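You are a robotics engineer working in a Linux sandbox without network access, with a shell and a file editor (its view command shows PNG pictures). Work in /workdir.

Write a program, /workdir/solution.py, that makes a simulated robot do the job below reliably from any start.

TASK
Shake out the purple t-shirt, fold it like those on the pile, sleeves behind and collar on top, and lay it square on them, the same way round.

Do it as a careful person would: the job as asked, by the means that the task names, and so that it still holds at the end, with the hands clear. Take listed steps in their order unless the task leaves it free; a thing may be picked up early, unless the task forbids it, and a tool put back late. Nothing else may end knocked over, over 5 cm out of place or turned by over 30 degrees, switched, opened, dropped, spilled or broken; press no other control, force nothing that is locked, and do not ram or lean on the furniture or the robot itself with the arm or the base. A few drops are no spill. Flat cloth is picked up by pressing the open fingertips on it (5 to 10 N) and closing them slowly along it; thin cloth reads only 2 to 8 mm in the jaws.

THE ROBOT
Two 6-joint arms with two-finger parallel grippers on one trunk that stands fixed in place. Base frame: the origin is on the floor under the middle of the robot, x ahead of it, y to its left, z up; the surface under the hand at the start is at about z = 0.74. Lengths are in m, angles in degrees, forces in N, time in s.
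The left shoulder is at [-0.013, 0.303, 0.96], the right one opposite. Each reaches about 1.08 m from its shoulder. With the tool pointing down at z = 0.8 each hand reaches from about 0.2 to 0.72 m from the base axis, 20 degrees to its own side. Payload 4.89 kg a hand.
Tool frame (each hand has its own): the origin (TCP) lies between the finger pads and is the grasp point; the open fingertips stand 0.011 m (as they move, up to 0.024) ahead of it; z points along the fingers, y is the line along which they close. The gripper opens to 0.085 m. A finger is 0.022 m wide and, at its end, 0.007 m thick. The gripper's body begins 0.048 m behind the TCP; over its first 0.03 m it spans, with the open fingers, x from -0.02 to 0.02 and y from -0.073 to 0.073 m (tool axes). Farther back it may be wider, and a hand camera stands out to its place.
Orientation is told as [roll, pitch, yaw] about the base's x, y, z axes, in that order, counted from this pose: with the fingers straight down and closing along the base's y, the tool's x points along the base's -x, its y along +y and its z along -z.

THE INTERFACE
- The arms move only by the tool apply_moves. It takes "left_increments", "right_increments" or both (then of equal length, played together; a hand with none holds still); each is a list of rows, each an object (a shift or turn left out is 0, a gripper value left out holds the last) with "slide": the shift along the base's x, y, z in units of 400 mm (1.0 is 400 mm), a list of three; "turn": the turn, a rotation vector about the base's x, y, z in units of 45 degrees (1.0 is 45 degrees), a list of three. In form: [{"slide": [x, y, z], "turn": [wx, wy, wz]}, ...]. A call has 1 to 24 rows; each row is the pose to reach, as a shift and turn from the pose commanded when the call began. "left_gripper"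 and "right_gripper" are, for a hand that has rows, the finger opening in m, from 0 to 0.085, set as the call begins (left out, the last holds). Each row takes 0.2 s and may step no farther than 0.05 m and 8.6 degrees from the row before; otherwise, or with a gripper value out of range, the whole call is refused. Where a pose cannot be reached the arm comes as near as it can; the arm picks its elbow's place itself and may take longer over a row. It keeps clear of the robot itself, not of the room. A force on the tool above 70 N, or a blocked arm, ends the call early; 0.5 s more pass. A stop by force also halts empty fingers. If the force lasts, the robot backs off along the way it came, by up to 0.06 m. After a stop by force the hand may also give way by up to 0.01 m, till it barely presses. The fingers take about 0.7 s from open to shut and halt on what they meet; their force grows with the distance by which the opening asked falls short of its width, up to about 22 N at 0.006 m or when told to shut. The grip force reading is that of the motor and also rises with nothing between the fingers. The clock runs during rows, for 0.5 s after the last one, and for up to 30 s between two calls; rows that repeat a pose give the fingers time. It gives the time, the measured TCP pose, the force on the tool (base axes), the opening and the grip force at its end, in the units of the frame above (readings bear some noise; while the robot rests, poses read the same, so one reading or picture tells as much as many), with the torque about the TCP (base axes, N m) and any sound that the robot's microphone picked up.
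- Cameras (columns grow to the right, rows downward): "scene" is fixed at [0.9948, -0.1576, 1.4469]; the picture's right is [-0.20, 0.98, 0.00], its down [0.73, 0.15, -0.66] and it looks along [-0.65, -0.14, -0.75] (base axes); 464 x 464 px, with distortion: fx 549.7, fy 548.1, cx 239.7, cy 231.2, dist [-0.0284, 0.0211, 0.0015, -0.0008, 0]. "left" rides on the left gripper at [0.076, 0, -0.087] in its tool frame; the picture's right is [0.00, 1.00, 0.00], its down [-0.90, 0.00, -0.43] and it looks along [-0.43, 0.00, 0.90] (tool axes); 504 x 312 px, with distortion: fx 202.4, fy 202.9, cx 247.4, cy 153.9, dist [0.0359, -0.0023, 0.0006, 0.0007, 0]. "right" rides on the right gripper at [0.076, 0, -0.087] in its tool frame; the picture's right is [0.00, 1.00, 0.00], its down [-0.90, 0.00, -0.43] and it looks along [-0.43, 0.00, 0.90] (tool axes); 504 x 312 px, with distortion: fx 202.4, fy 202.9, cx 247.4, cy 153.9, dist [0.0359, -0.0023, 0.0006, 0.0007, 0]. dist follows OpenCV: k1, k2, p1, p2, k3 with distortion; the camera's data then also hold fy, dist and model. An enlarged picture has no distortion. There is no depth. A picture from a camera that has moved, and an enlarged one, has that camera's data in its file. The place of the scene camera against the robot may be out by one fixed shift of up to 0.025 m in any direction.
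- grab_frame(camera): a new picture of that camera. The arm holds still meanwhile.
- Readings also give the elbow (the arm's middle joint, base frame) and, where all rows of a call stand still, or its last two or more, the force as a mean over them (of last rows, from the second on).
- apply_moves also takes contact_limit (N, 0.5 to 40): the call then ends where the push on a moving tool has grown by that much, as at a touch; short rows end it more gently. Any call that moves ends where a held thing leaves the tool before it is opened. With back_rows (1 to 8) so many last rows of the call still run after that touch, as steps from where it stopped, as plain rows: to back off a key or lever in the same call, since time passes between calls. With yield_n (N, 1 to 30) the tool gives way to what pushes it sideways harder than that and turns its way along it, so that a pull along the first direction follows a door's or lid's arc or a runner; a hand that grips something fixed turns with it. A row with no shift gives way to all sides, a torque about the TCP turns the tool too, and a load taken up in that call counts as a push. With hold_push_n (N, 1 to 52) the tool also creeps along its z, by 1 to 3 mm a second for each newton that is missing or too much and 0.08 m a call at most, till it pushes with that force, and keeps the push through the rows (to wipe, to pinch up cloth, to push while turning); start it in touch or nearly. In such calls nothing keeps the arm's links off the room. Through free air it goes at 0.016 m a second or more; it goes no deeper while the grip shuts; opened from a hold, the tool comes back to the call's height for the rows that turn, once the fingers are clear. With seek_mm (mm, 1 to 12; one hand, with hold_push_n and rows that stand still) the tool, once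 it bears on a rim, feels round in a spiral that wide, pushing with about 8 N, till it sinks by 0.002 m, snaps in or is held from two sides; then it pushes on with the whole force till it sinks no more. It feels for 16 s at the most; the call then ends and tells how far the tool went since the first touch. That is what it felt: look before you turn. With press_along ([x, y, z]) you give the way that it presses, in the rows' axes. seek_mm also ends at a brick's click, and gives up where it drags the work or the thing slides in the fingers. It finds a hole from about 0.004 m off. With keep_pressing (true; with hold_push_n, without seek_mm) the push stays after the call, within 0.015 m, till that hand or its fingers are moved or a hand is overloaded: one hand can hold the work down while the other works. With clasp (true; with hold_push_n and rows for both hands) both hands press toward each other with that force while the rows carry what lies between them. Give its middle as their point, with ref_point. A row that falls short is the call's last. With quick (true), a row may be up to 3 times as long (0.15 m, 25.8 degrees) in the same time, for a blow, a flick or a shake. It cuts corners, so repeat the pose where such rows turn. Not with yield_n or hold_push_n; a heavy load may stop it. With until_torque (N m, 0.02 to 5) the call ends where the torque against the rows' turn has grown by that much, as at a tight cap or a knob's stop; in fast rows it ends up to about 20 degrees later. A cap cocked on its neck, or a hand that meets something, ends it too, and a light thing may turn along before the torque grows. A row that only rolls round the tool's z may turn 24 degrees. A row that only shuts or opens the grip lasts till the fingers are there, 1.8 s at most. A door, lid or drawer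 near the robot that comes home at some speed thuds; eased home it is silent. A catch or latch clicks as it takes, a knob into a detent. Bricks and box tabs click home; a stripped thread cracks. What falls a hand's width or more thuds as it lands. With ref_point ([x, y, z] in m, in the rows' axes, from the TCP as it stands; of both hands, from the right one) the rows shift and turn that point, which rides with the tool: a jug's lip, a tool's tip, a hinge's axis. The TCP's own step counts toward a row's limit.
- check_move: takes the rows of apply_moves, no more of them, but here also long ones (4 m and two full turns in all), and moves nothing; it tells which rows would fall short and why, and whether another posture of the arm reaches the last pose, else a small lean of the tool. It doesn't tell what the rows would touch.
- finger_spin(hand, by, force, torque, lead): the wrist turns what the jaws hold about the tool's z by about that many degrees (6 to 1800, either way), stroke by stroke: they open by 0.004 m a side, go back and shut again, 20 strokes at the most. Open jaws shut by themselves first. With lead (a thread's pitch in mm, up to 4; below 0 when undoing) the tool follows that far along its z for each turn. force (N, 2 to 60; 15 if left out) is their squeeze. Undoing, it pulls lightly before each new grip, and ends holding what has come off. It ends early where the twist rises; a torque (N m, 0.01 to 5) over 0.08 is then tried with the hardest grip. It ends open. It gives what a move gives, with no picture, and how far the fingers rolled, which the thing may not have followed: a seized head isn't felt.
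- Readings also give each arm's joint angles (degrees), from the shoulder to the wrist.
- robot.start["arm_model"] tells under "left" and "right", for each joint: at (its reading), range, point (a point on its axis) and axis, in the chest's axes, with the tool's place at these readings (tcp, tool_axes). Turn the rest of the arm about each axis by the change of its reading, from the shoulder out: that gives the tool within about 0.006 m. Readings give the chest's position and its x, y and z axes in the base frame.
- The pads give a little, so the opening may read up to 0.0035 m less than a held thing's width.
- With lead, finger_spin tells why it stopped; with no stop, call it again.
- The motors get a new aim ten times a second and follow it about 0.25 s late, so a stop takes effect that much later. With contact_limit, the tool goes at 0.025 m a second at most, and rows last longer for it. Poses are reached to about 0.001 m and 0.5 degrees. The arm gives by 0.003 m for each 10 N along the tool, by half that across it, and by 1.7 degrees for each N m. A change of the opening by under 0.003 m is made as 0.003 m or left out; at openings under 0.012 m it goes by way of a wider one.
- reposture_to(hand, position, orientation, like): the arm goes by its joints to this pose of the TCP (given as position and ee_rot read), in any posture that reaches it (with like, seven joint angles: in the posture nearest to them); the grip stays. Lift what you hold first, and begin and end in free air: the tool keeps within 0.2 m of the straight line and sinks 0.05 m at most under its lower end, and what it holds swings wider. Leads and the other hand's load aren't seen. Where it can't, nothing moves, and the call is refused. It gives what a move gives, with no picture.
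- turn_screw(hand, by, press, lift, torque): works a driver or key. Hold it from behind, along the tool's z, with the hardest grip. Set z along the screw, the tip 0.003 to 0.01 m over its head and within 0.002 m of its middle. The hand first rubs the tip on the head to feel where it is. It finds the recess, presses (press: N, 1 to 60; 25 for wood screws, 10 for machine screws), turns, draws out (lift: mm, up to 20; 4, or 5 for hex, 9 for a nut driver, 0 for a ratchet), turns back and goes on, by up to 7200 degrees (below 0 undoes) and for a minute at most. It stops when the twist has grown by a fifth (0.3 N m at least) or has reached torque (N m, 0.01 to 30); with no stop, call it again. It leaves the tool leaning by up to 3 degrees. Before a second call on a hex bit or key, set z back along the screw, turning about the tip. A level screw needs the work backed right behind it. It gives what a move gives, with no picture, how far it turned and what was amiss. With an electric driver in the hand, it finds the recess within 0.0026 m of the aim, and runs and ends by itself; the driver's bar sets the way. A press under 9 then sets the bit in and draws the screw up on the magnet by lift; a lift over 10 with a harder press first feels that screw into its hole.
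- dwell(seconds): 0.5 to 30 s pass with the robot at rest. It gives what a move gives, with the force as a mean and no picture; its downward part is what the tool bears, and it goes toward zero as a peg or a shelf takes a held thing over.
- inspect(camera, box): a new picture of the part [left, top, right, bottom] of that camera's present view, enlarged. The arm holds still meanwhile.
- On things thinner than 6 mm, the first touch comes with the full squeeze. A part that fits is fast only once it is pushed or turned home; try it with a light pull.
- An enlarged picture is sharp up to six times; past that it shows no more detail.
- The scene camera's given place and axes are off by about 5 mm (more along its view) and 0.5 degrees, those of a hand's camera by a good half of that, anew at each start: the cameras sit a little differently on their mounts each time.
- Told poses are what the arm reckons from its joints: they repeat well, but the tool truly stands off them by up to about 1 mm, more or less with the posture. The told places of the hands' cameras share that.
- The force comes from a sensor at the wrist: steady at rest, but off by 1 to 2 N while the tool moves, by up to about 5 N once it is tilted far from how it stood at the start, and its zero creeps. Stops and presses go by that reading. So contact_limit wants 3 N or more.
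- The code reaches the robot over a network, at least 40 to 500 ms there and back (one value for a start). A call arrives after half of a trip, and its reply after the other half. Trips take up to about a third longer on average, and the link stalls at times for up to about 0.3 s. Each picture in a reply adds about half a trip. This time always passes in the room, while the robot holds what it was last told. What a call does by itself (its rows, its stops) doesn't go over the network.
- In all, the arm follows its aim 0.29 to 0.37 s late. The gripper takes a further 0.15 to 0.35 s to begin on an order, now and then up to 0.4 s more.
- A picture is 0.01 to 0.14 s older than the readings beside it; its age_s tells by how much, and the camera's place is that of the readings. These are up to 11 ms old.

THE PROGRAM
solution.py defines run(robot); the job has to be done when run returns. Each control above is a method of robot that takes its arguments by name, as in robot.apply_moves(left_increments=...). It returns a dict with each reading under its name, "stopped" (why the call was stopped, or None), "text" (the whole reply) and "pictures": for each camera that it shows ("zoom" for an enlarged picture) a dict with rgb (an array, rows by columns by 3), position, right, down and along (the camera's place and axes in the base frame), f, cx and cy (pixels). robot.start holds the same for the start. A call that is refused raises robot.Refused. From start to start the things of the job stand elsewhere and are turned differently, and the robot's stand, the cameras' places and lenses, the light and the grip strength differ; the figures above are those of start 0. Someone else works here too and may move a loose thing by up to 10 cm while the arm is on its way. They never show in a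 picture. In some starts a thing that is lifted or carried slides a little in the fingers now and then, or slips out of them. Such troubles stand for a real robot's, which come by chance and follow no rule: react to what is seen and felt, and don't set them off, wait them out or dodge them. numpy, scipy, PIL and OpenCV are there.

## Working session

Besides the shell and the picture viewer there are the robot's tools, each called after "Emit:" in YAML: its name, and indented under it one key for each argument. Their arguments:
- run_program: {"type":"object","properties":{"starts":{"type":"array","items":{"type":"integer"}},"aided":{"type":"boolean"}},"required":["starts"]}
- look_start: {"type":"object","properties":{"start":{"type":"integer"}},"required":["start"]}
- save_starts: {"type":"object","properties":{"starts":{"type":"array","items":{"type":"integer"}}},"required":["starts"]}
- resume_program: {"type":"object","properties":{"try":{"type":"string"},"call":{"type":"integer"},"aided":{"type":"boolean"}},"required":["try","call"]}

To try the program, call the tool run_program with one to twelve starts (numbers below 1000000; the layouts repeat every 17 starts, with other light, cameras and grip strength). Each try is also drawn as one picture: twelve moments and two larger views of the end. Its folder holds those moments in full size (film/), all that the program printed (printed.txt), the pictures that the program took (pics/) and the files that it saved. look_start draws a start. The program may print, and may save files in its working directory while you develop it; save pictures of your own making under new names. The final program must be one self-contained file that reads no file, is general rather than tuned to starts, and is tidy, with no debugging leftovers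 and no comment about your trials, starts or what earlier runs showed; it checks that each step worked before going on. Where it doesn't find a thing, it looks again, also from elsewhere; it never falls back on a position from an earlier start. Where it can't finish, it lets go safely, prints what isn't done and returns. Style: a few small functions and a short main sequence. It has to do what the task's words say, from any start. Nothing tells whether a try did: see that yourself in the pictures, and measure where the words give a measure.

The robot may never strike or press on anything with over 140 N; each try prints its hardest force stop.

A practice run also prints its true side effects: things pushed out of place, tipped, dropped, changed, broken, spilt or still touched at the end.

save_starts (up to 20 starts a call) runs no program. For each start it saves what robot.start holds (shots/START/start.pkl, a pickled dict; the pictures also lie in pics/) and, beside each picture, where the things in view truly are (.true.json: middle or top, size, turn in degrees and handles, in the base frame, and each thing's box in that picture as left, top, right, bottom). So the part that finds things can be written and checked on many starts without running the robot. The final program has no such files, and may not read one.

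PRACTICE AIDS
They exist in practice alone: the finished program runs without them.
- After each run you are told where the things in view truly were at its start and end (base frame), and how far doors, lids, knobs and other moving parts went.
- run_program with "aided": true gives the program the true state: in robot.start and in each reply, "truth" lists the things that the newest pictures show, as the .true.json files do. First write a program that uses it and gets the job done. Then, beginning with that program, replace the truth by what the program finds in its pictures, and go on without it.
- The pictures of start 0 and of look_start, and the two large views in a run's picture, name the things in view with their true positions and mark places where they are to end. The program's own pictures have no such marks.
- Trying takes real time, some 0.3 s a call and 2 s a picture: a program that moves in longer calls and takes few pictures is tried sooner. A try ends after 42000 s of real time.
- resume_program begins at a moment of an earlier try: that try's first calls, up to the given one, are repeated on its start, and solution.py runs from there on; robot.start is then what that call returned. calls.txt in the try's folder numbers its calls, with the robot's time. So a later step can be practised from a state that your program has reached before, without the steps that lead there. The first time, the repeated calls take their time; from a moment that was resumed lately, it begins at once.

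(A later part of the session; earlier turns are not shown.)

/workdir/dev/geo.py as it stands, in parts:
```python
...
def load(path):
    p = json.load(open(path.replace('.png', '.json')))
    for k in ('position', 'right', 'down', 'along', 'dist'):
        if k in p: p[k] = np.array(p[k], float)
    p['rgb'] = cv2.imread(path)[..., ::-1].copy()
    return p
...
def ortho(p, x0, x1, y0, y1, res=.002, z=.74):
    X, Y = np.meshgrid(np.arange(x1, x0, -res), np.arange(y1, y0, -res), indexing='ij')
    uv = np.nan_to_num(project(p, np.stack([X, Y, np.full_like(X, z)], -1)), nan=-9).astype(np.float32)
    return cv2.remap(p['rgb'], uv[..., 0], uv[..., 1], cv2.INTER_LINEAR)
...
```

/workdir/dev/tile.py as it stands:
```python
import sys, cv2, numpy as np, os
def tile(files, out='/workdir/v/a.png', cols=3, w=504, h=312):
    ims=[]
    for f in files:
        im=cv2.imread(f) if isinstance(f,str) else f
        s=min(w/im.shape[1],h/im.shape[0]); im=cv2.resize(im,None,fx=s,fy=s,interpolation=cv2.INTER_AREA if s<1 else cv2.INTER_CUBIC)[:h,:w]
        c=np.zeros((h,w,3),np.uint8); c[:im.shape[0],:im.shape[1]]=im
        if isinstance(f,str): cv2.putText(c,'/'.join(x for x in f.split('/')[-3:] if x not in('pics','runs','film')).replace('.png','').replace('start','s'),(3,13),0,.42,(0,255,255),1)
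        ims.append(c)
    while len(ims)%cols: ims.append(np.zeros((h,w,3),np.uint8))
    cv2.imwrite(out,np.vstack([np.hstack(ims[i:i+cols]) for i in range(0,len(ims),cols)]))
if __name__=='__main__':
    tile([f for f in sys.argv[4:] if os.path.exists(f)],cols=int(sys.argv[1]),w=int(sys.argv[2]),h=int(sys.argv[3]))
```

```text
[carried] t=110.0 r=1720  | l [0.653, 0.176, 0.785] Fz0.8 w0.0025 | r [0.46, -0.4, 1.06] Fz-0.3 w0.0297
   T [[0.906, 0.135, 0.758], [0.879, 0.138, 0.745], [0.652, 0.18, 0.75], [0.656, 0.377, 0.753]] [0.509, 0.169, 0.742] 0.772 0.59
[down] t=121.3 r=1792  | l [0.907, 0.153, 0.772] Fz0.3 w0.0496 | r [0.46, -0.4, 1.06] Fz-0.4 w0.0297
[pressed] t=122.9 r=1821  | l [0.907, 0.153, 0.768] Fz1.2 w0.0501 | r [0.46, -0.4, 1.06] Fz-0.7 w0.0297
[pinched] t=126.4 r=1898  | l [0.907, 0.152, 0.77] Fz6.2 w0.0039 | r [0.46, -0.4, 1.06] Fz-0.4 w0.0297
[carried] t=129.0 r=1948  | l [0.713, 0.158, 0.903] Fz-0.5 w0.0039 | r [0.46, -0.4, 1.06] Fz-0.2 w0.0297
[carried] t=132.2 r=2004  | l [0.519, 0.16, 0.787] Fz-0.2 w0.0039 | r [0.46, -0.4, 1.06] Fz-0.7 w0.0297
   T [[0.484, 0.155, 0.756], [0.622, 0.142, 0.75], [0.635, 0.18, 0.749], [0.657, 0.368, 0.753]] [0.499, 0.169, 0.742] 0.796 0.35

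start 171: the program ran to its end; ended at 120 s after 65 calls; force stops 0; side effects: none; picture: runs/007_start171/film.png
truly, at the start (base frame, m): purple t-shirt middle [0.669, 0.165, 0.772], its own corners (two of the hem, then the upper outer ends) [[0.59, 0.159, 0.741], [0.662, 0.168, 0.741], [0.718, 0.066, 0.741], [0.614, 0.241, 0.741]], the middle of its top edge [0.753, 0.141, 0.745], 20% lying open; folded pink t-shirt middle [0.685, -0.235, 0.771], turned -121.0 degrees; folded yellow t-shirt middle [0.682, -0.236, 0.75], turned -122.0 degrees; washing tub middle [0.624, 0.552, 0.782], turned -97.0 degrees
truly, at the end (base frame, m): purple t-shirt middle [0.799, 0.146, 0.756], its own corners (two of the hem, then the upper outer ends) [[0.895, 0.142, 0.756], [0.909, 0.057, 0.755], [0.77, 0.163, 0.76], [0.75, 0.132, 0.757]], the middle of its top edge [0.871, 0.149, 0.759], 26% lying open; folded pink t-shirt middle [0.685, -0.235, 0.771], turned -121.0 degrees; folded yellow t-shirt middle [0.682, -0.236, 0.75], turned -122.0 degrees
1, -0.4, 1.061] Fz0.1 w0.0296
[pressed] t=47.5 r=896  | l [0.796, 0.306, 0.765] Fz6.6 w0.0408 | r [0.461, -0.4, 1.061] Fz0.0 w0.0296
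[pinched] t=49.3 r=939  | l [0.796, 0.306, 0.767] Fz5.2 w0.0024 | r [0.461, -0.4, 1.061] Fz0.2 w0.0296
[carried] t=52.4 r=1011  | l [0.791, 0.153, 0.786] Fz1.0 w0.002 | r [0.461, -0.4, 1.061] Fz0.1 w0.0296
[down] t=58.1 r=1076  | l [0.662, 0.351, 0.768] Fz0.2 w0.04 | r [0.461, -0.4, 1.061] Fz-0.3 w0.0296
[pressed] t=59.4 r=1108  | l [0.663, 0.351, 0.765] Fz6.5 w0.0404 | r [0.461, -0.4, 1.061] Fz-0.3 w0.0296
[pinched] t=61.2 r=1155  | l [0.663, 0.35, 0.766] Fz7.1 w0.0024 | r [0.461, -0.4, 1.061] Fz-0.5 w0.0296
[carried] t=64.3 r=1228  | l [0.668, 0.128, 0.785] Fz1.2 w0.0024 | r [0.461, -0.4, 1.061] Fz-0.2 w0.0296
   T [[0.891, 0.177, 0.762], [0.907, 0.011, 0.75], [0.583, -0.065, 0.743], [0.673, 0.133, 0.755]] [0.496, 0.171, 0.742] 0.783 0.7
   hem [0.907 0.011 0.75 ]
[down] t=73.8 r=1285  | l [0.789, -0.004, 0.768] Fz0.6 w0.0408 | r [0.459, -0.4, 1.06] Fz-0.2 w0.0296
[pressed] t=75.1 r=1310  | l [0.789, -0.004, 0.765] Fz5.4 w0.0408 | r [0.459, -0.4, 1.06] Fz-0.1 w0.0296
[pinched] t=77.2 r=1358  | l [0.79, -0.004, 0.766] Fz6.3 w0.0 | r [0.459, -0.4, 1.06] Fz-0.2 w0.0296
[carried] t=79.4 r=1391  | l [0.79, 0.148, 0.785] Fz0.4 w0.0 | r [0.459, -0.4, 1.06] Fz-0.1 w0.0296
[down] t=85.5 r=1444  | l [0.581, -0.069, 0.768] Fz1.1 w0.04 | r [0.459, -0.4, 1.06] Fz-0.3 w0.0296
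[pressed] t=86.8 r=1467  | l [0.582, -0.069, 0.765] Fz6.3 w0.04 | r [0.459, -0.4, 1.06] Fz-0.2 w0.0296
[pinched] t=88.8 r=1520  | l [0.582, -0.069, 0.767] Fz4.9 w0.0024 | r [0.459, -0.4, 1.06] Fz-0.1 w0.0296
[carried] t=91.9 r=1593  | l [0.597, 0.209, 0.786] Fz0.0 w0.0024 | r [0.459, -0.4, 1.06] Fz-0.7 w0.0296
   T [[0.899, 0.144, 0.758], [0.908, 0.057, 0.756], [0.604, 0.196, 0.752], [0.677, 0.119, 0.753]] [0.501, 0.157, 0.742] 0.78 0.49
[down] t=103.5 r=1665  | l [0.46, 0.399, 1.06] Fz0.8 w0.0852 | r [0.513, 0.157, 0.772] Fz-0.2 w0.0496
[pressed] t=104.7 r=1683  | l [0.46, 0.399, 1.06] Fz0.3 w0.0852 | r [0.513, 0.157, 0.765] Fz0.4 w0.0496
[pinched] t=106.8 r=1732  | l [0.46, 0.399, 1.06] Fz0.1 w0.0852 | r [0.513, 0.157, 0.767] Fz5.7 w0.002
[carried] t=109.4 r=1784  | l [0.46, 0.399, 1.06] Fz0.0 w0.0852 | r [0.7, 0.152, 0.944] Fz-0.5 w0.002
[carried] t=111.9 r=1838  | l [0.46, 0.399, 1.06] Fz0.6 w0.0852 | r [0.877, 0.146, 0.785] Fz0.2 w0.002
   T [[0.895, 0.142, 0.756], [0.909, 0.057, 0.755], [0.77, 0.163, 0.76], [0.75, 0.132, 0.757]] [0.871, 0.149, 0.759] 0.8 0.26

start 188: the program ran to its end; ended at 135 s after 64 calls; force stops 1, the hardest at 116 N; side effects: none; picture: runs/007_start188/film.png
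truly, at the start (base frame, m): purple t-shirt middle [0.669, 0.165, 0.772], its own corners (two of the hem, then the upper outer ends) [[0.59, 0.159, 0.741], [0.662, 0.168, 0.741], [0.718, 0.066, 0.741], [0.614, 0.241, 0.741]], the middle of its top edge [0.753, 0.141, 0.745], 20% lying open; folded pink t-shirt middle [0.685, -0.235, 0.771], turned -121.0 degrees; folded yellow t-shirt middle [0.682, -0.236, 0.75], turned -122.0 degrees; washing tub middle [0.624, 0.552, 0.782], turned -97.0 degrees
truly, at the end (base frame, m): purple t-shirt middle [0.684, 0.179, 0.751], its own corners (two of the hem, then the upper outer ends) [[0.767, 0.197, 0.755], [0.567, 0.197, 0.744], [0.627, 0.176, 0.747], [0.699, 0.381, 0.751]], the middle of its top edge [0.568, 0.158, 0.742], 40% lying open; folded pink t-shirt middle [0.685, -0.235, 0.771], turned -121.0 degrees; folded yellow t-shirt middle [0.682, -0.236, 0.75], turned -122.0 degrees
564, 0.387, 0.808] Fz5.9 w0.0403 | r [0.46, -0.4, 1.06] Fz0.2 w0.0295
[pinched] t=53.9 r=1107  | l [0.564, 0.386, 0.798] Fz-0.3 w0.0 | r [0.46, -0.4, 1.06] Fz0.2 w0.0295
[carried] t=57.4 r=1126  | l [0.566, 0.105, 0.785] Fz0.8 w0.0 | r [0.46, -0.4, 1.06] Fz0.3 w0.0295
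   hem [0.899 0.305 0.742]
[down] t=64.8 r=1195  | l [0.9, 0.306, 0.769] Fz-0.6 w0.04 | r [0.459, -0.4, 1.06] Fz0.3 w0.0295
[pressed] t=66.2 r=1216  | l [0.9, 0.305, 0.765] Fz8.1 w0.0403 | r [0.459, -0.4, 1.06] Fz0.4 w0.0295
[pinched] t=68.3 r=1254  | l [0.9, 0.304, 0.767] Fz6.4 w0.0023 | r [0.459, -0.4, 1.06] Fz0.4 w0.0295
[carried] t=71.1 r=1315  | l [0.964, 0.14, 0.782] Fz0.1 w0.0023 | r [0.459, -0.4, 1.06] Fz0.0 w0.0295
   T [[0.975, 0.146, 0.766], [0.908, 0.001, 0.745], [0.57, -0.051, 0.756], [0.721, 0.382, 0.752]] [0.544, 0.2, 0.743] 0.769 0.79
[down] t=82.1 r=1376  | l [0.57, -0.051, 0.768] Fz-0.4 w0.0396 | r [0.46, -0.4, 1.06] Fz-0.1 w0.0295
[pressed] t=83.6 r=1403  | l [0.57, -0.051, 0.765] Fz7.9 w0.04 | r [0.46, -0.4, 1.06] Fz-0.3 w0.0295
[pinched] t=85.9 r=1460  | l [0.571, -0.051, 0.767] Fz6.2 w0.0032 | r [0.46, -0.4, 1.06] Fz-0.3 w0.0295
[carried] t=89.3 r=1544  | l [0.584, 0.188, 0.782] Fz-1.4 w0.0032 | r [0.46, -0.4, 1.06] Fz-0.2 w0.0295
   hem [0.896 0.054 0.77 ]
[down] t=96.4 r=1616  | l [0.895, 0.054, 0.769] Fz0.2 w0.04 | r [0.46, -0.4, 1.06] Fz0.3 w0.0295
[pressed] t=97.8 r=1645  | l [0.895, 0.054, 0.766] Fz7.0 w0.0403 | r [0.46, -0.4, 1.06] Fz0.2 w0.0295
[pinched] t=104.0 r=1781  | l [0.896, 0.054, 0.768] Fz5.6 w0.0059 | r [0.46, -0.4, 1.06] Fz0.4 w0.0295
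[carried] t=107.0 r=1833  | l [0.967, 0.161, 0.78] Fz-0.5 w0.0049 | r [0.46, -0.4, 1.06] Fz0.6 w0.0295
   T [[1.017, 0.246, 0.746], [0.961, 0.186, 0.762], [0.636, 0.176, 0.75], [0.706, 0.381, 0.751]] [0.577, 0.157, 0.742] 0.773 0.62
   out of reach left [0.9709 0.1479 0.77  ] 0.8138892366960434
[down] t=118.2 r=1903  | l [0.971, 0.16, 0.775] Fz-1.1 w0.05 | r [0.46, -0.4, 1.06] Fz0.6 w0.0295
[pressed] t=119.6 r=1925  | l [0.971, 0.156, 0.769] Fz2.2 w0.05 | r [0.46, -0.4, 1.06] Fz0.5 w0.0295
[pinched] t=122.0 r=1973  | l [0.97, 0.155, 0.771] Fz7.0 w0.0032 | r [0.46, -0.4, 1.06] Fz0.3 w0.0295
[carried] t=124.5 r=2016  | l [0.777, 0.164, 0.898] Fz-2.5 w0.0032 | r [0.46, -0.4, 1.06] Fz0.5 w0.0295
[carried] t=127.3 r=2066  | l [0.584, 0.168, 0.784] Fz-1.1 w0.0032 | r [0.46, -0.4, 1.06] Fz0.5 w0.0295
   T [[0.767, 0.197, 0.755], [0.567, 0.197, 0.744], [0.627, 0.176, 0.747], [0.699, 0.381, 0.751]] [0.568, 0.158, 0.742] 0.788 0.4
```

```bash
cd /workdir; cat > dev/tops.py <<'E'
import sys,glob,os
sys.path.insert(0,'/workdir/dev')
from geo import *; from tile import tile
run=sys.argv[1]; ims=[]
for s in sys.argv[2:]:
    fs=sorted(glob.glob(f'/workdir/runs/{run}_start{s}/pics/*_left.png'))[1:]
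    for f in fs:
        im=ortho(load(f),.42,.98,-.14,.44,.0016,.748)[...,::-1].copy(); cv2.putText(im,s,(3,15),0,.5,(0,255,255),1); ims.append(im)
tile(ims,cols=4,w=362,h=350)
E
python3 dev/tops.py 007 171 120 86
```

```text
(no output)
```

View /workdir/v/a.png

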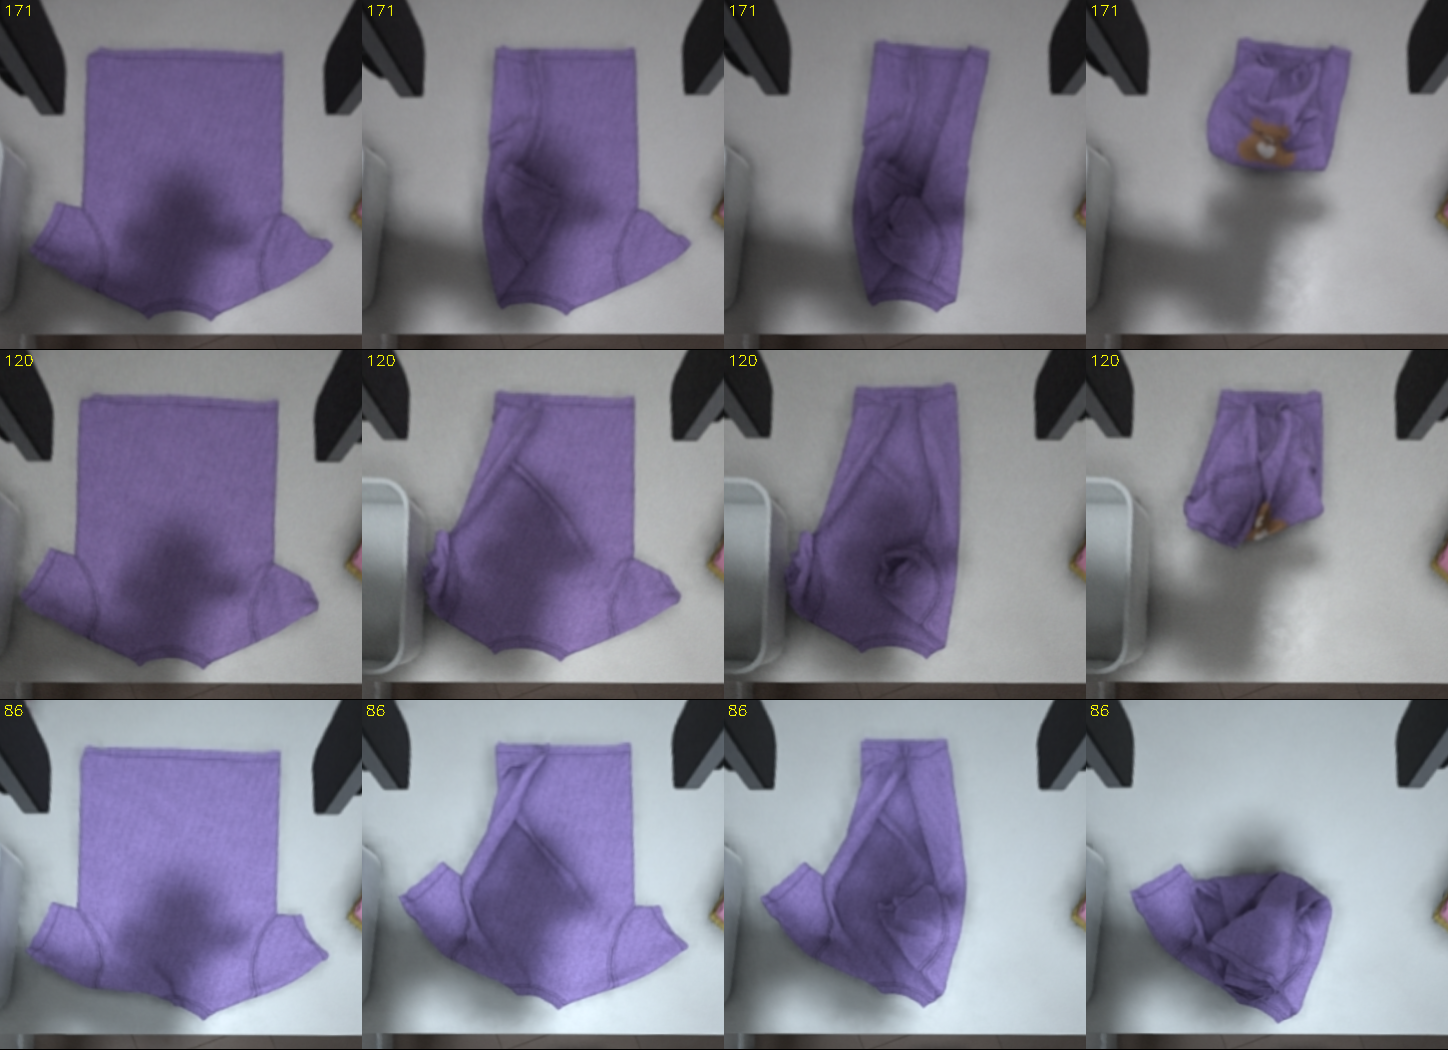

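```bash
cd /workdir; head -22 runs/007_start69/printed.txt | cut -c1-150; grep -h "left the tool" runs/007_start*/printed.txt | cut -c1-100; python3 dev/tile.py 4 380 300 $(ls runs/007_start69/pics/*.png | sed -n '3,6p') $(ls runs/007_start{1,18,52,137}/pics/*_scene.png | awk -F/ '{c[$2]++; if(c[$2]==2) print}')
```

```text
VARIANT {'side': 'hs', 'top': 0.9, 'hemx': 0.015, 'hemy': 0, 'roll': 0, 'half': 'collar', 'top2': 0.1, 'start': 69}
[down] t=4.8 r=22  | l [0.614, 0.256, 0.77] Fz1.1 w0.0397 | r [0.718, 0.058, 0.771] Fz0.9 w0.0397
[pressed] t=6.3 r=52  | l [0.614, 0.255, 0.766] Fz3.4 w0.0397 | r [0.718, 0.06, 0.767] Fz1.7 w0.0397
[pinched] t=12.6 r=273  | l [0.614, 0.255, 0.767] Fz5.5 w0.004 | r [0.718, 0.061, 0.766] Fz5.7 w0.0037
[carried] t=20.0 r=486  | l [0.5, 0.355, 0.774] Fz0.5 w0.004 | r [0.499, -0.135, 0.774] Fz1.0 w0.0037
   T [[0.772, 0.242, 0.742], [0.737, -0.061, 0.743], [0.509, -0.106, 0.743], [0.495, 0.337, 0.749]] [0.583, 0.125, 0.746] 0.77 0.67
[down] t=26.9 r=575  | l [0.772, 0.248, 0.77] Fz0.5 w0.04 | r [0.737, -0.066, 0.77] Fz1.6 w0.0397
[pressed] t=28.4 r=605  | l [0.772, 0.246, 0.766] Fz6.2 w0.04 | r [0.738, -0.066, 0.767] Fz1.1 w0.0397
[pinched] t=31.5 r=683  | l [0.772, 0.246, 0.767] Fz6.3 w0.0 | r [0.738, -0.065, 0.766] Fz6.1 w0.0015
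[carried] t=39.2 r=877  | l [0.895, 0.308, 0.771] Fz0.2 w0.0 | r [0.894, -0.009, 0.771] Fz0.2 w0.0015
   T [[0.693, -0.077, 0.742], [0.894, -0.005, 0.744], [0.632, -0.047, 0.763], [0.498, 0.196, 0.748]] [0.453, -0.041, 0.742] 0.779 0.52
   hem [ 0.894 -0.005  0.744]
[down] t=51.5 r=966  | l [0.89, -0.005, 0.769] Fz0.7 w0.04 | r [0.46, -0.4, 1.06] Fz0.0 w0.0295
[pressed] t=53.0 r=989  | l [0.892, -0.005, 0.765] Fz4.8 w0.04 | r [0.46, -0.4, 1.06] Fz0.2 w0.0295
[pinched] t=55.1 r=1027  | l [0.892, -0.005, 0.766] Fz5.8 w0.0025 | r [0.46, -0.4, 1.06] Fz0.2 w0.0295
[carried] t=57.2 r=1068  | l [0.865, -0.026, 0.774] Fz0.8 w0.0019 | r [0.46, -0.4, 1.06] Fz0.2 w0.0295
[down] t=64.8 r=1156  | l [0.498, 0.196, 0.768] Fz1.3 w0.0403 | r [0.46, -0.4, 1.06] Fz-0.2 w0.0295
[pressed] t=66.3 r=1184  | l [0.498, 0.196, 0.766] Fz1.5 w0.0403 | r [0.46, -0.4, 1.06] Fz-0.3 w0.0295
[pinched] t=72.6 r=1335  | l [0.499, 0.195, 0.766] Fz8.2 w0.004 | r [0.46, -0.4, 1.06] Fz-0.2 w0.0295
[carried] t=76.4 r=1423  | l [0.507, -0.094, 0.776] Fz1.2 w0.004 | r [0.46, -0.4, 1.06] Fz-0.5 w0.0295
   T [[0.691, -0.079, 0.742], [0.86, -0.017, 0.742], [0.629, -0.055, 0.762], [0.507, -0.109, 0.741]] [0.452, -0.048, 0.743] 0.793 0.36
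   hem [ 0.691 -0.079  0.742]
[carried] t=57.2 r=1021 stopped in row 12 (left hand): the held thing left the tool; | l [0.584, 0.1
[carried] t=57.8 r=1114 stopped in row 3 (left hand): the held thing left the tool;  | l [0.578, 0.3
```

View /workdir/v/a.png

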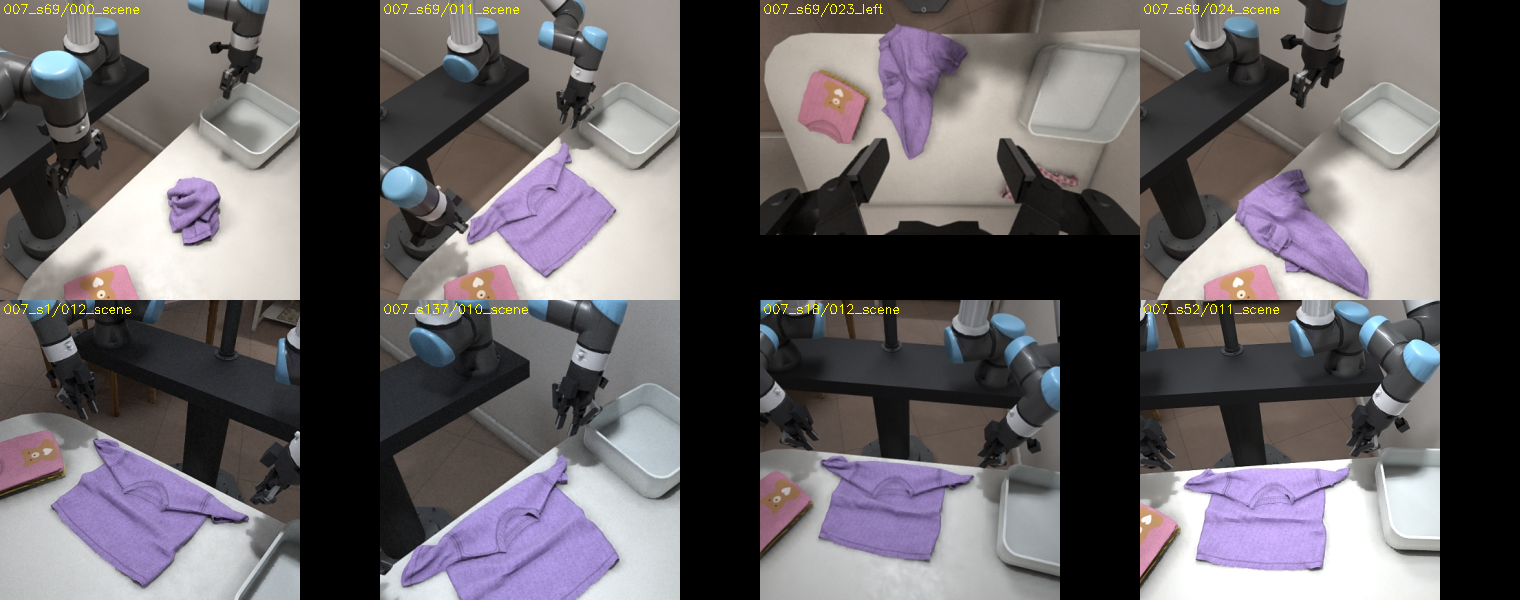

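```bash
cd /workdir; ls; ls dev runs shots; cat dev/lib0.py dev/lib1.py
```

```text
dev
pics
runs
shots
solution.py
start0
v
dev:
e1.py
e2.py
e3.py
e4.py
geo.py
lib0.py
lib1.py
mock0.py
tile.py
tops.py

runs:
002_start1
003_start1
004_start1
004_start15
004_start5
005_start1
007_start1
007_start103
007_start120
007_start137
007_start154
007_start171
007_start18
007_start188
007_start35
007_start52
007_start69
007_start86

shots:
0
1
10
103
11
12
120
13
137
14
15
154
16
171
18
188
2
205
3
35
4
5
52
6
69
7
8
86
9
import time
import numpy as np, cv2
from scipy.spatial.transform import Rotation as Rot, Slerp
np.set_printoptions(precision=4, suppress=True, linewidth=160)
R0 = np.diag([-1., 1., -1.])
HANDS = ('left', 'right')
def rpy(r=0, p=0, y=0):
    return Rot.from_euler('xyz', [r, p, y], degrees=True).as_matrix() @ R0
def aim(z, y):
    z = np.array(z, float); z /= np.linalg.norm(z)
    y = np.array(y, float); y = y - z * (y @ z); y /= np.linalg.norm(y)
    return np.column_stack([np.cross(y, z), y, z])
class Bot:
    def __init__(s, robot):
        s.r = robot; s.last = robot.start; s.t0 = time.time()
    def pos(s, h): return np.array(s.last[h + '_position'])
    def rot(s, h): return rpy(*s.last[h + '_ee_rot'])
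    def log(s, tag=''):
        l = s.last
        print(f"[{tag}] t={l['clock']} r={time.time()-s.t0:.0f} {(l['stopped'] or '')[:60]}", *[f"| {h[0]} {np.round(l[h+'_position'],3).tolist()} Fz{l[h+'_ft_force'][2]} w{l[h+'_gripper_width']}" for h in HANDS], flush=True)
    def truth(s, r=None):
        for t in (r or s.last).get('truth') or []:
            if 'purple' in t['name']: s.t = t; return t
    def tell(s):
        print('   T', s.t['own_corners'], s.t['neck'], s.t['top_z'], s.t['lies_open'], flush=True)
    def play(s, rows, grip=None, **kw):
        n = len(next(iter(rows.values())))
        for i in range(0, n, 24):
            a = dict(kw)
            for h, rr in rows.items():
                p0, r0 = (s.pos(h), s.rot(h)) if i == 0 else rr[i - 1]
                a[h + '_increments'] = [dict(slide=((p - p0) / .4).tolist(), turn=(Rot.from_matrix(r @ r0.T).as_rotvec(degrees=True) / 45).tolist()) for p, r in rr[i:i + 24]]
                if grip and h in grip: a[h + '_gripper'] = grip[h]
            s.last = s.r.apply_moves(**a)
            if s.last['stopped']: break
        return s.last
    def go(s, step=.045, turn=8, grip=None, hold=0, kw={}, **ways):
        ways = {h: (w if isinstance(w, list) else [w]) for h, w in ways.items()}
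        cur = {h: (s.pos(h), s.rot(h)) for h in ways}
        rows = {h: [] for h in ways}
        for k in range(len(next(iter(ways.values())))):
            tg = {h: (cur[h][0] if ways[h][k][0] is None else np.array(ways[h][k][0], float), cur[h][1] if ways[h][k][1] is None else ways[h][k][1]) for h in ways}
            rv = {h: Rot.from_matrix(tg[h][1] @ cur[h][1].T).as_rotvec() for h in ways}
            n = max(1, *[int(np.ceil(max(np.linalg.norm(tg[h][0] - cur[h][0]) / step, np.degrees(np.linalg.norm(rv[h])) / turn))) for h in ways])
            for h in ways:
                rows[h] += [(cur[h][0] + (tg[h][0] - cur[h][0]) * i / n, Rot.from_rotvec(rv[h] * i / n).as_matrix() @ cur[h][1]) for i in range(1, n + 1)]
            cur = tg
        for h in ways: rows[h] += [rows[h][-1]] * hold
        return s.play(rows, grip, **kw)
    def grip(s, n=1, **g):
        a = {}
        for h, w in g.items():
            a[h + '_increments'] = [{}] * n; a[h + '_gripper'] = w
        s.last = s.r.apply_moves(**a); return s.last
    def pic(s, cam, box=None):
        r = s.r.grab_frame(camera=cam) if box is None else s.r.inspect(camera=cam, box=box)
        s.lastpic = r
        s.truth(r)
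        return r['pictures'][cam if box is None else 'zoom']

UP = np.array([0, 0, 1.])
def press_pinch(b, hands, force=6):
    rows = lambda n: {h + '_increments': [{}] * n for h in hands}
    b.last = b.r.apply_moves(hold_push_n=force, **rows(3)); b.log('pressed')
    b.last = b.r.apply_moves(hold_push_n=force, **rows(3), **{h + '_gripper': 0 for h in hands}); b.log('pinched')
TABLE = .74
SIDE = dict(left=1, right=-1)
OTHER = dict(left='right', right='left')
def base(h): return np.array([.06, .42 * SIDE[h], .96])
def unit(v): return v / np.linalg.norm(v, axis=-1, keepdims=True)
def at(p, z): return np.array([p[0], p[1], TABLE + z])
def ang(d): return np.degrees(np.arctan2(d[1], d[0]))
def wrap(a, m=360): return (a + m / 2) % m - m / 2
def stretch(h, tcp, zt):
    s = SIDE[h]; W = tcp - .242 * zt - base(h)
    r = np.hypot(W[..., 0], W[..., 1]); phi = np.arctan2(W[..., 1], W[..., 0]) + s * np.arcsin(np.clip(.134 / r, -1, 1))
    n = s * np.stack([np.sin(phi), -np.cos(phi), 0 * phi], -1)
    return np.linalg.norm(W - .134 * n - .1 * unit(np.cross(n, zt) * s), axis=-1)
def yaw_for(h, p, closing):
    radial = ang(at(p, 0) - base(h))
    return radial + wrap(ang(closing) - 90 - radial, 180)
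def orient(h, p, yaw, level=False, pitch0=0, roll0=0):
    cand = [(r, q) for r in ([0] if level else range(-60, 61, 5)) for q in range(-35 if p[2] < .87 else -70, 46, 5)]
    cand = np.array(cand, float)
    Rs = Rot.from_euler('xyz', np.column_stack([cand, np.full(len(cand), yaw)]), degrees=True).as_matrix() @ R0
    st = stretch(h, p, Rs[:, :, 2])
    i = np.argmin(np.hypot(cand[:, 0] - roll0, cand[:, 1] - pitch0) + 1e4 * np.maximum(st - .80, 0))
    if st[i] > .81: print('   out of reach', h, p, st[i])
    return Rs[i]
def tipz(R):
    return .0255 * abs(R[2, 2]) + .011 * abs(R[2, 0])
def pinch(b, opening=.04, z=0, force=6, **g):
    ways = {}
    for h, (p, yaw, pitch0) in g.items():
        R = orient(h, at(p, .03), yaw, True, pitch0)
        q = at(p, z + .003) - .022 * R[:, 2] + (.003 + .011 * abs(R[2, 0])) * UP
        ways[h] = [(at(b.pos(h), max(b.pos(h)[2] - TABLE, .10)), None), (q + .08 * UP, R), (q, R)]
    b.go(grip={h: opening for h in g}, **ways); b.log('down')
    press_pinch(b, list(g), force)
def carry(b, opening=.03, step=.035, after=None, **paths):
    ways = {}
    for h, pts in paths.items():
        _, pitch, yaw = b.last[h + '_ee_rot']; ways[h] = []
        for q in pts:
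            y = yaw + (q[3] if len(q) > 3 else 0); p = np.array(q[:3])
            R = orient(h, p + .022 * UP, y, False, pitch + (q[5] if len(q) > 5 else 0), q[4] if len(q) > 4 else 0)
            ways[h].append((p - .022 * R[:, 2], R))
    b.go(step=step, **ways); b.log('carried')
    if opening:
        b.grip(**{h: opening for h in paths})
        b.go(**{h: [(b.pos(h) + (0 if after is None else after) + .02 * UP, None), (b.pos(h) + (0 if after is None else after) + .10 * UP, None)] for h in paths})
def arc(a, c, top, z1, n=6, z0=.004):
    return [at(a + (c - a) * t, z0 + (z1 - z0) * t + top * (1 - abs(2 * t - 1) ** 1.5)) for t in np.linspace(0, 1, n + 1)[1:]]
def park(b, *hands):
    b.go(**{h: (base(h) + [.40, -.02 * SIDE[h], .10], rpy()) for h in hands})
def look(b, c, h='left'):
    R = rpy(0, 5, 0)
    b.go(**{h: ([c[0] - .08, c[1], 1.17], R), OTHER[h]: (base(OTHER[h]) + [.40, -.02 * SIDE[OTHER[h]], .10], rpy())}, grip={h: .085})
    b.pic(h); b.tell()
```

```bash
cd /workdir; cat dev/e4.py dev/mock0.py dev/geo.py dev/tile.py dev/tops.py
```

```text
def prefix(b):
    t = b.truth(); S0, S1 = map(np.array, t['own_corners'][2:]); S1 = S1 + [0, .008, 0]
    pinch(b, left=(S1, -90, -20), right=(S0, 90, -20))
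    P = [(.60, .42, .20), (.78, .38, .238), (.70, .19, .238), (.58, .06, .238), (.50, .015, .238)]
    carry(b, step=.045, left=[[x, .11 + w, TABLE + z] for x, z, w in P], right=[[x, .11 - w, TABLE + z] for x, z, w in P])
    b.pic('scene'); b.tell()
    H = sorted([np.array(p) for p in b.t['own_corners'][:2]], key=lambda p: -p[1])
    pinch(b, left=(H[0], -90, -15), right=(H[1], 90, -15))
    w = .153
    P = [(.60, .30), (.44, .40), (.52, .24), (.66, .10), (.80, .04), (.895, .012)]
    carry(b, step=.045, left=[[x, .15 + w, TABLE + z] for x, z in P], right=[[x, .15 - w, TABLE + z] for x, z in P])
    look(b, [.66, .15])
def run(robot):
    b = Bot(robot)
    V = VARIANTS[str(round(float(robot.start['pictures']['scene']['f']) + float(robot.start['pictures']['scene']['position'][0]), 3))]
    print('VARIANT', V)
    prefix(b)
    H = np.array(b.t['own_corners'][:2])[:, :2]; N = np.array(b.t['neck'][:2])
    o = H.mean(0); v = unit(N - o); e = np.array([-v[1], v[0]]); o = N - .428 * v
    P = lambda x, y: o + x * e + y * v
    c = P(0, .22); F = .088
    def corner(k, s):
        b.pic('scene')
        q = np.array(b.t['own_corners'][k:k + 2]); i = np.argmax(s * ((q[:, :2] - o) @ e)); return q[i]
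    def sleeve(s):
        q = corner(2, s)[:2]; x, y = (q - o) @ e, (q - o) @ v
        return q, P(s * (2 * F + .008) - x, y - .01), abs(x) - F
    def hem(s):
        q = corner(0, s); print('   hem', q)
        if V['hemy'] > .02: return P(s * .155, V['hemy']), P(s * V['hemx'], V['hemy']), .07
        return q[:2], P(s * V['hemx'], .012), .07
    def fold(s, h, what):
        a, d, r = what(s)
        pinch(b, **{h: (a, yaw_for(h, a, e), 0)})
        pts = arc(a, d, r * V['top'], .016 + V['roll'] * .0004)
        sg = np.sign(b.rot(h)[:2, 1] @ (d - a))
        pts = [[*q, 0, -sg * V['roll'] * (i + 1) / len(pts)] for i, q in enumerate(pts)]
        carry(b, after=np.append(-s * e * .015, 0), **{h: pts})
    for s in (-1, 1):
        for what in ((sleeve, hem) if V['side'] == 'sh' else (hem, sleeve)):
            fold(s, 'left', what); b.pic('scene')
        look(b, c)
    N = np.array(b.t['neck'][:2])
    if V['half'] == 'collar':
        a, d = N - .012 * v, P(0, .025)
    else:
        a, d = P(0, .012), P(0, .40)
    h = 'right' if V['half'] == 'collar' else 'left'
    if h == 'right': park(b, 'left')
    pinch(b, opening=.05, z=.004, **{h: (a, yaw_for(h, a, v), 0)})
    pts = arc(a, d, V['top2'], .025, 8)
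    carry(b, opening=0, **{h: pts[:4]}); b.pic('scene')
    carry(b, after=np.append(unit(d - a) * .015, 0), **{h: pts[4:]})
    look(b, c)
    b.pic('left', [150, 30, 350, 200])
VARIANTS = {'528.871': {'side': 'sh', 'top': 0.9, 'hemx': 0.015, 'hemy': 0, 'roll': 0, 'half': 'collar', 'top2': 0.15, 'start': 1}, '444.369': {'side': 'sh', 'top': 0.9, 'hemx': 0.015, 'hemy': 0, 'roll': 0, 'half': 'hem', 'top2': 0.15, 'start': 18}, '610.34': {'side': 'sh', 'top': 0.9, 'hemx': 0.015, 'hemy': 0, 'roll': 35, 'half': 'collar', 'top2': 0.1, 'start': 35}, '472.495': {'side': 'sh', 'top': 0.9, 'hemx': 0, 'hemy': 0, 'roll': 35, 'half': 'hem', 'top2': 0.1, 'start': 52}, '610.384': {'side': 'hs', 'top': 0.9, 'hemx': 0.015, 'hemy': 0, 'roll': 0, 'half': 'collar', 'top2': 0.1, 'start': 69}, '529.264': {'side': 'hs', 'top': 0.9, 'hemx': 0, 'hemy': 0, 'roll': 35, 'half': 'hem', 'top2': 0.15, 'start': 86}, '610.359': {'side': 'sh', 'top': 0.7, 'hemx': 0, 'hemy': 0, 'roll': 0, 'half': 'hem', 'top2': 0.19, 'start': 103}, '514.109': {'side': 'sh', 'top': 0.7, 'hemx': 0.015, 'hemy': 0, 'roll': 0, 'half': 'collar', 'top2': 0.19, 'start': 120}, '572.5': {'side': 'hs', 'top': 0.9, 'hemx': 0.015, 'hemy': 0.08, 'roll': 0, 'half': 'collar', 'top2': 0.13, 'start': 137}, '610.399': {'side': 'hs', 'top': 0.9, 'hemx': 0.005, 'hemy': 0.08, 'roll': 35, 'half': 'hem', 'top2': 0.13, 'start': 154}, '610.309': {'side': 'hs', 'top': 0.7, 'hemx': 0.015, 'hemy': 0.12, 'roll': 35, 'half': 'collar', 'top2': 0.17, 'start': 171}, '400.908': {'side': 'sh', 'top': 1.0, 'hemx': -0.005, 'hemy': 0, 'roll': 20, 'half': 'hem', 'top2': 0.13, 'start': 188}}
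import sys, pickle, json, numpy as np, importlib.util
from scipy.spatial.transform import Rotation as Rot
R0=np.diag([-1.,1,-1])
class Robot:
    class Refused(Exception): pass
    def __init__(s,k,truths):
        s.start=pickle.load(open(f'/workdir/shots/{k}/start.pkl','rb')); s.start['truth']=json.load(open(f'/workdir/shots/{k}/pics/000_left.true.json'))['things']
        s.st={k:v for k,v in s.start.items() if k not in('pictures','truth')}; s.truths=truths; s.n=0
    def apply_moves(s,**a):
        n=0
        for h in('left','right'):
            rows=a.get(h+'_increments')
            if rows is None: continue
            assert 1<=len(rows)<=24; n=len(rows); pp=np.zeros(3); pr=Rot.identity()
            for r in rows:
                p=np.array(r.get('slide',[0,0,0]))*.4; q=Rot.from_rotvec(np.array(r.get('turn',[0,0,0]))*45,degrees=True); k=3 if a.get('quick') else 1
                assert np.linalg.norm(p-pp)<=.05*k and np.degrees((q*pr.inv()).magnitude())<=8.6*k,(p,pp)
                pp,pr=p,q
            s.st[h+'_position']=(s.st[h+'_position']+pp).tolist()
            s.st[h+'_ee_rot']=(pr*Rot.from_euler('xyz',s.st[h+'_ee_rot'],degrees=True)).as_euler('xyz',degrees=True).tolist()
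            if h+'_gripper' in a: s.st[h+'_gripper_width']=max(a[h+'_gripper'],.002)
        s.st['clock']=round(s.st['clock']+n*.2+.9,1)
        return dict(s.st)
    def grab_frame(s,camera,**k):
        s.n+=1; return dict(pictures={camera:s.start['pictures'][camera],'zoom':None},truth=[dict(name='purple',top_z=0,lies_open=0,**s.truths[min(s.n,len(s.truths))-1])])
    inspect=grab_frame
if __name__=='__main__':
    sp=importlib.util.spec_from_file_location('m','/workdir/solution.py'); m=importlib.util.module_from_spec(sp); sp.loader.exec_module(m)
    T=[dict(own_corners=[[0.77,0.26,0.746],[0.76,-0.05,0.742],[0.473,-0.148,0.751],[0.476,0.303,0.75]],neck=[0,0,0]),dict(own_corners=[[0.897,0.304,0.742],[0.895,-0.005,0.748],[0.561,-0.079,0.753],[0.578,0.368,0.755]],neck=[0.481,0.151,0.742])]
    m.run(Robot(int(sys.argv[1]),T))
import numpy as np, cv2, json, pickle
def load(path):
    p = json.load(open(path.replace('.png', '.json')))
    for k in ('position', 'right', 'down', 'along', 'dist'):
        if k in p: p[k] = np.array(p[k], float)
    p['rgb'] = cv2.imread(path)[..., ::-1].copy()
    return p
def project(p, P):
    d = P - p['position']
    z = d @ p['along']; z = np.where(z > 1e-3, z, np.nan)
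    x = d @ p['right'] / z; y = d @ p['down'] / z
    k1, k2, p1, p2, k3 = p.get('dist', np.zeros(5))
    r2 = x * x + y * y
    g = np.where(r2 < 4, 1 + k1 * r2 + k2 * r2 ** 2 + k3 * r2 ** 3, np.nan)
    xd = x * g + 2 * p1 * x * y + p2 * (r2 + 2 * x * x); yd = y * g + p1 * (r2 + 2 * y * y) + 2 * p2 * x * y
    return np.stack([p['f'] * xd + p['cx'], p.get('fy', p['f']) * yd + p['cy']], -1)
def ortho(p, x0, x1, y0, y1, res=.002, z=.74):
    X, Y = np.meshgrid(np.arange(x1, x0, -res), np.arange(y1, y0, -res), indexing='ij')
    uv = np.nan_to_num(project(p, np.stack([X, Y, np.full_like(X, z)], -1)), nan=-9).astype(np.float32)
    return cv2.remap(p['rgb'], uv[..., 0], uv[..., 1], cv2.INTER_LINEAR)
def stretch(side, tcp, zt):
    """wrist distance from the shoulder (limit 0.817)"""
    B = np.array([.06, .42 * side, .96]); W = tcp - .242 * zt - B
    r = np.hypot(W[..., 0], W[..., 1]); phi = np.arctan2(W[..., 1], W[..., 0]) + side * np.arcsin(np.clip(.134 / r, -1, 1))
    n = side * np.stack([np.sin(phi), -np.cos(phi), 0 * phi], -1)
    a = np.cross(n, zt) * side; a /= np.linalg.norm(a, axis=-1, keepdims=True)
    return np.linalg.norm(W - .134 * n - .1 * a, axis=-1)
import sys, cv2, numpy as np, os
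def tile(files, out='/workdir/v/a.png', cols=3, w=504, h=312):
    ims=[]
    for f in files:
        im=cv2.imread(f) if isinstance(f,str) else f
        s=min(w/im.shape[1],h/im.shape[0]); im=cv2.resize(im,None,fx=s,fy=s,interpolation=cv2.INTER_AREA if s<1 else cv2.INTER_CUBIC)[:h,:w]
        c=np.zeros((h,w,3),np.uint8); c[:im.shape[0],:im.shape[1]]=im
        if isinstance(f,str): cv2.putText(c,'/'.join(x for x in f.split('/')[-3:] if x not in('pics','runs','film')).replace('.png','').replace('start','s'),(3,13),0,.42,(0,255,255),1)
        ims.append(c)
    while len(ims)%cols: ims.append(np.zeros((h,w,3),np.uint8))
    cv2.imwrite(out,np.vstack([np.hstack(ims[i:i+cols]) for i in range(0,len(ims),cols)]))
if __name__=='__main__':
    tile([f for f in sys.argv[4:] if os.path.exists(f)],cols=int(sys.argv[1]),w=int(sys.argv[2]),h=int(sys.argv[3]))
import sys,glob,os
sys.path.insert(0,'/workdir/dev')
from geo import *; from tile import tile
run=sys.argv[1]; ims=[]
for s in sys.argv[2:]:
    fs=sorted(glob.glob(f'/workdir/runs/{run}_start{s}/pics/*_left.png'))[1:]
    for f in fs:
        im=ortho(load(f),.42,.98,-.14,.44,.0016,.748)[...,::-1].copy(); cv2.putText(im,s,(3,15),0,.5,(0,255,255),1); ims.append(im)
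tile(ims,cols=4,w=362,h=350)
```

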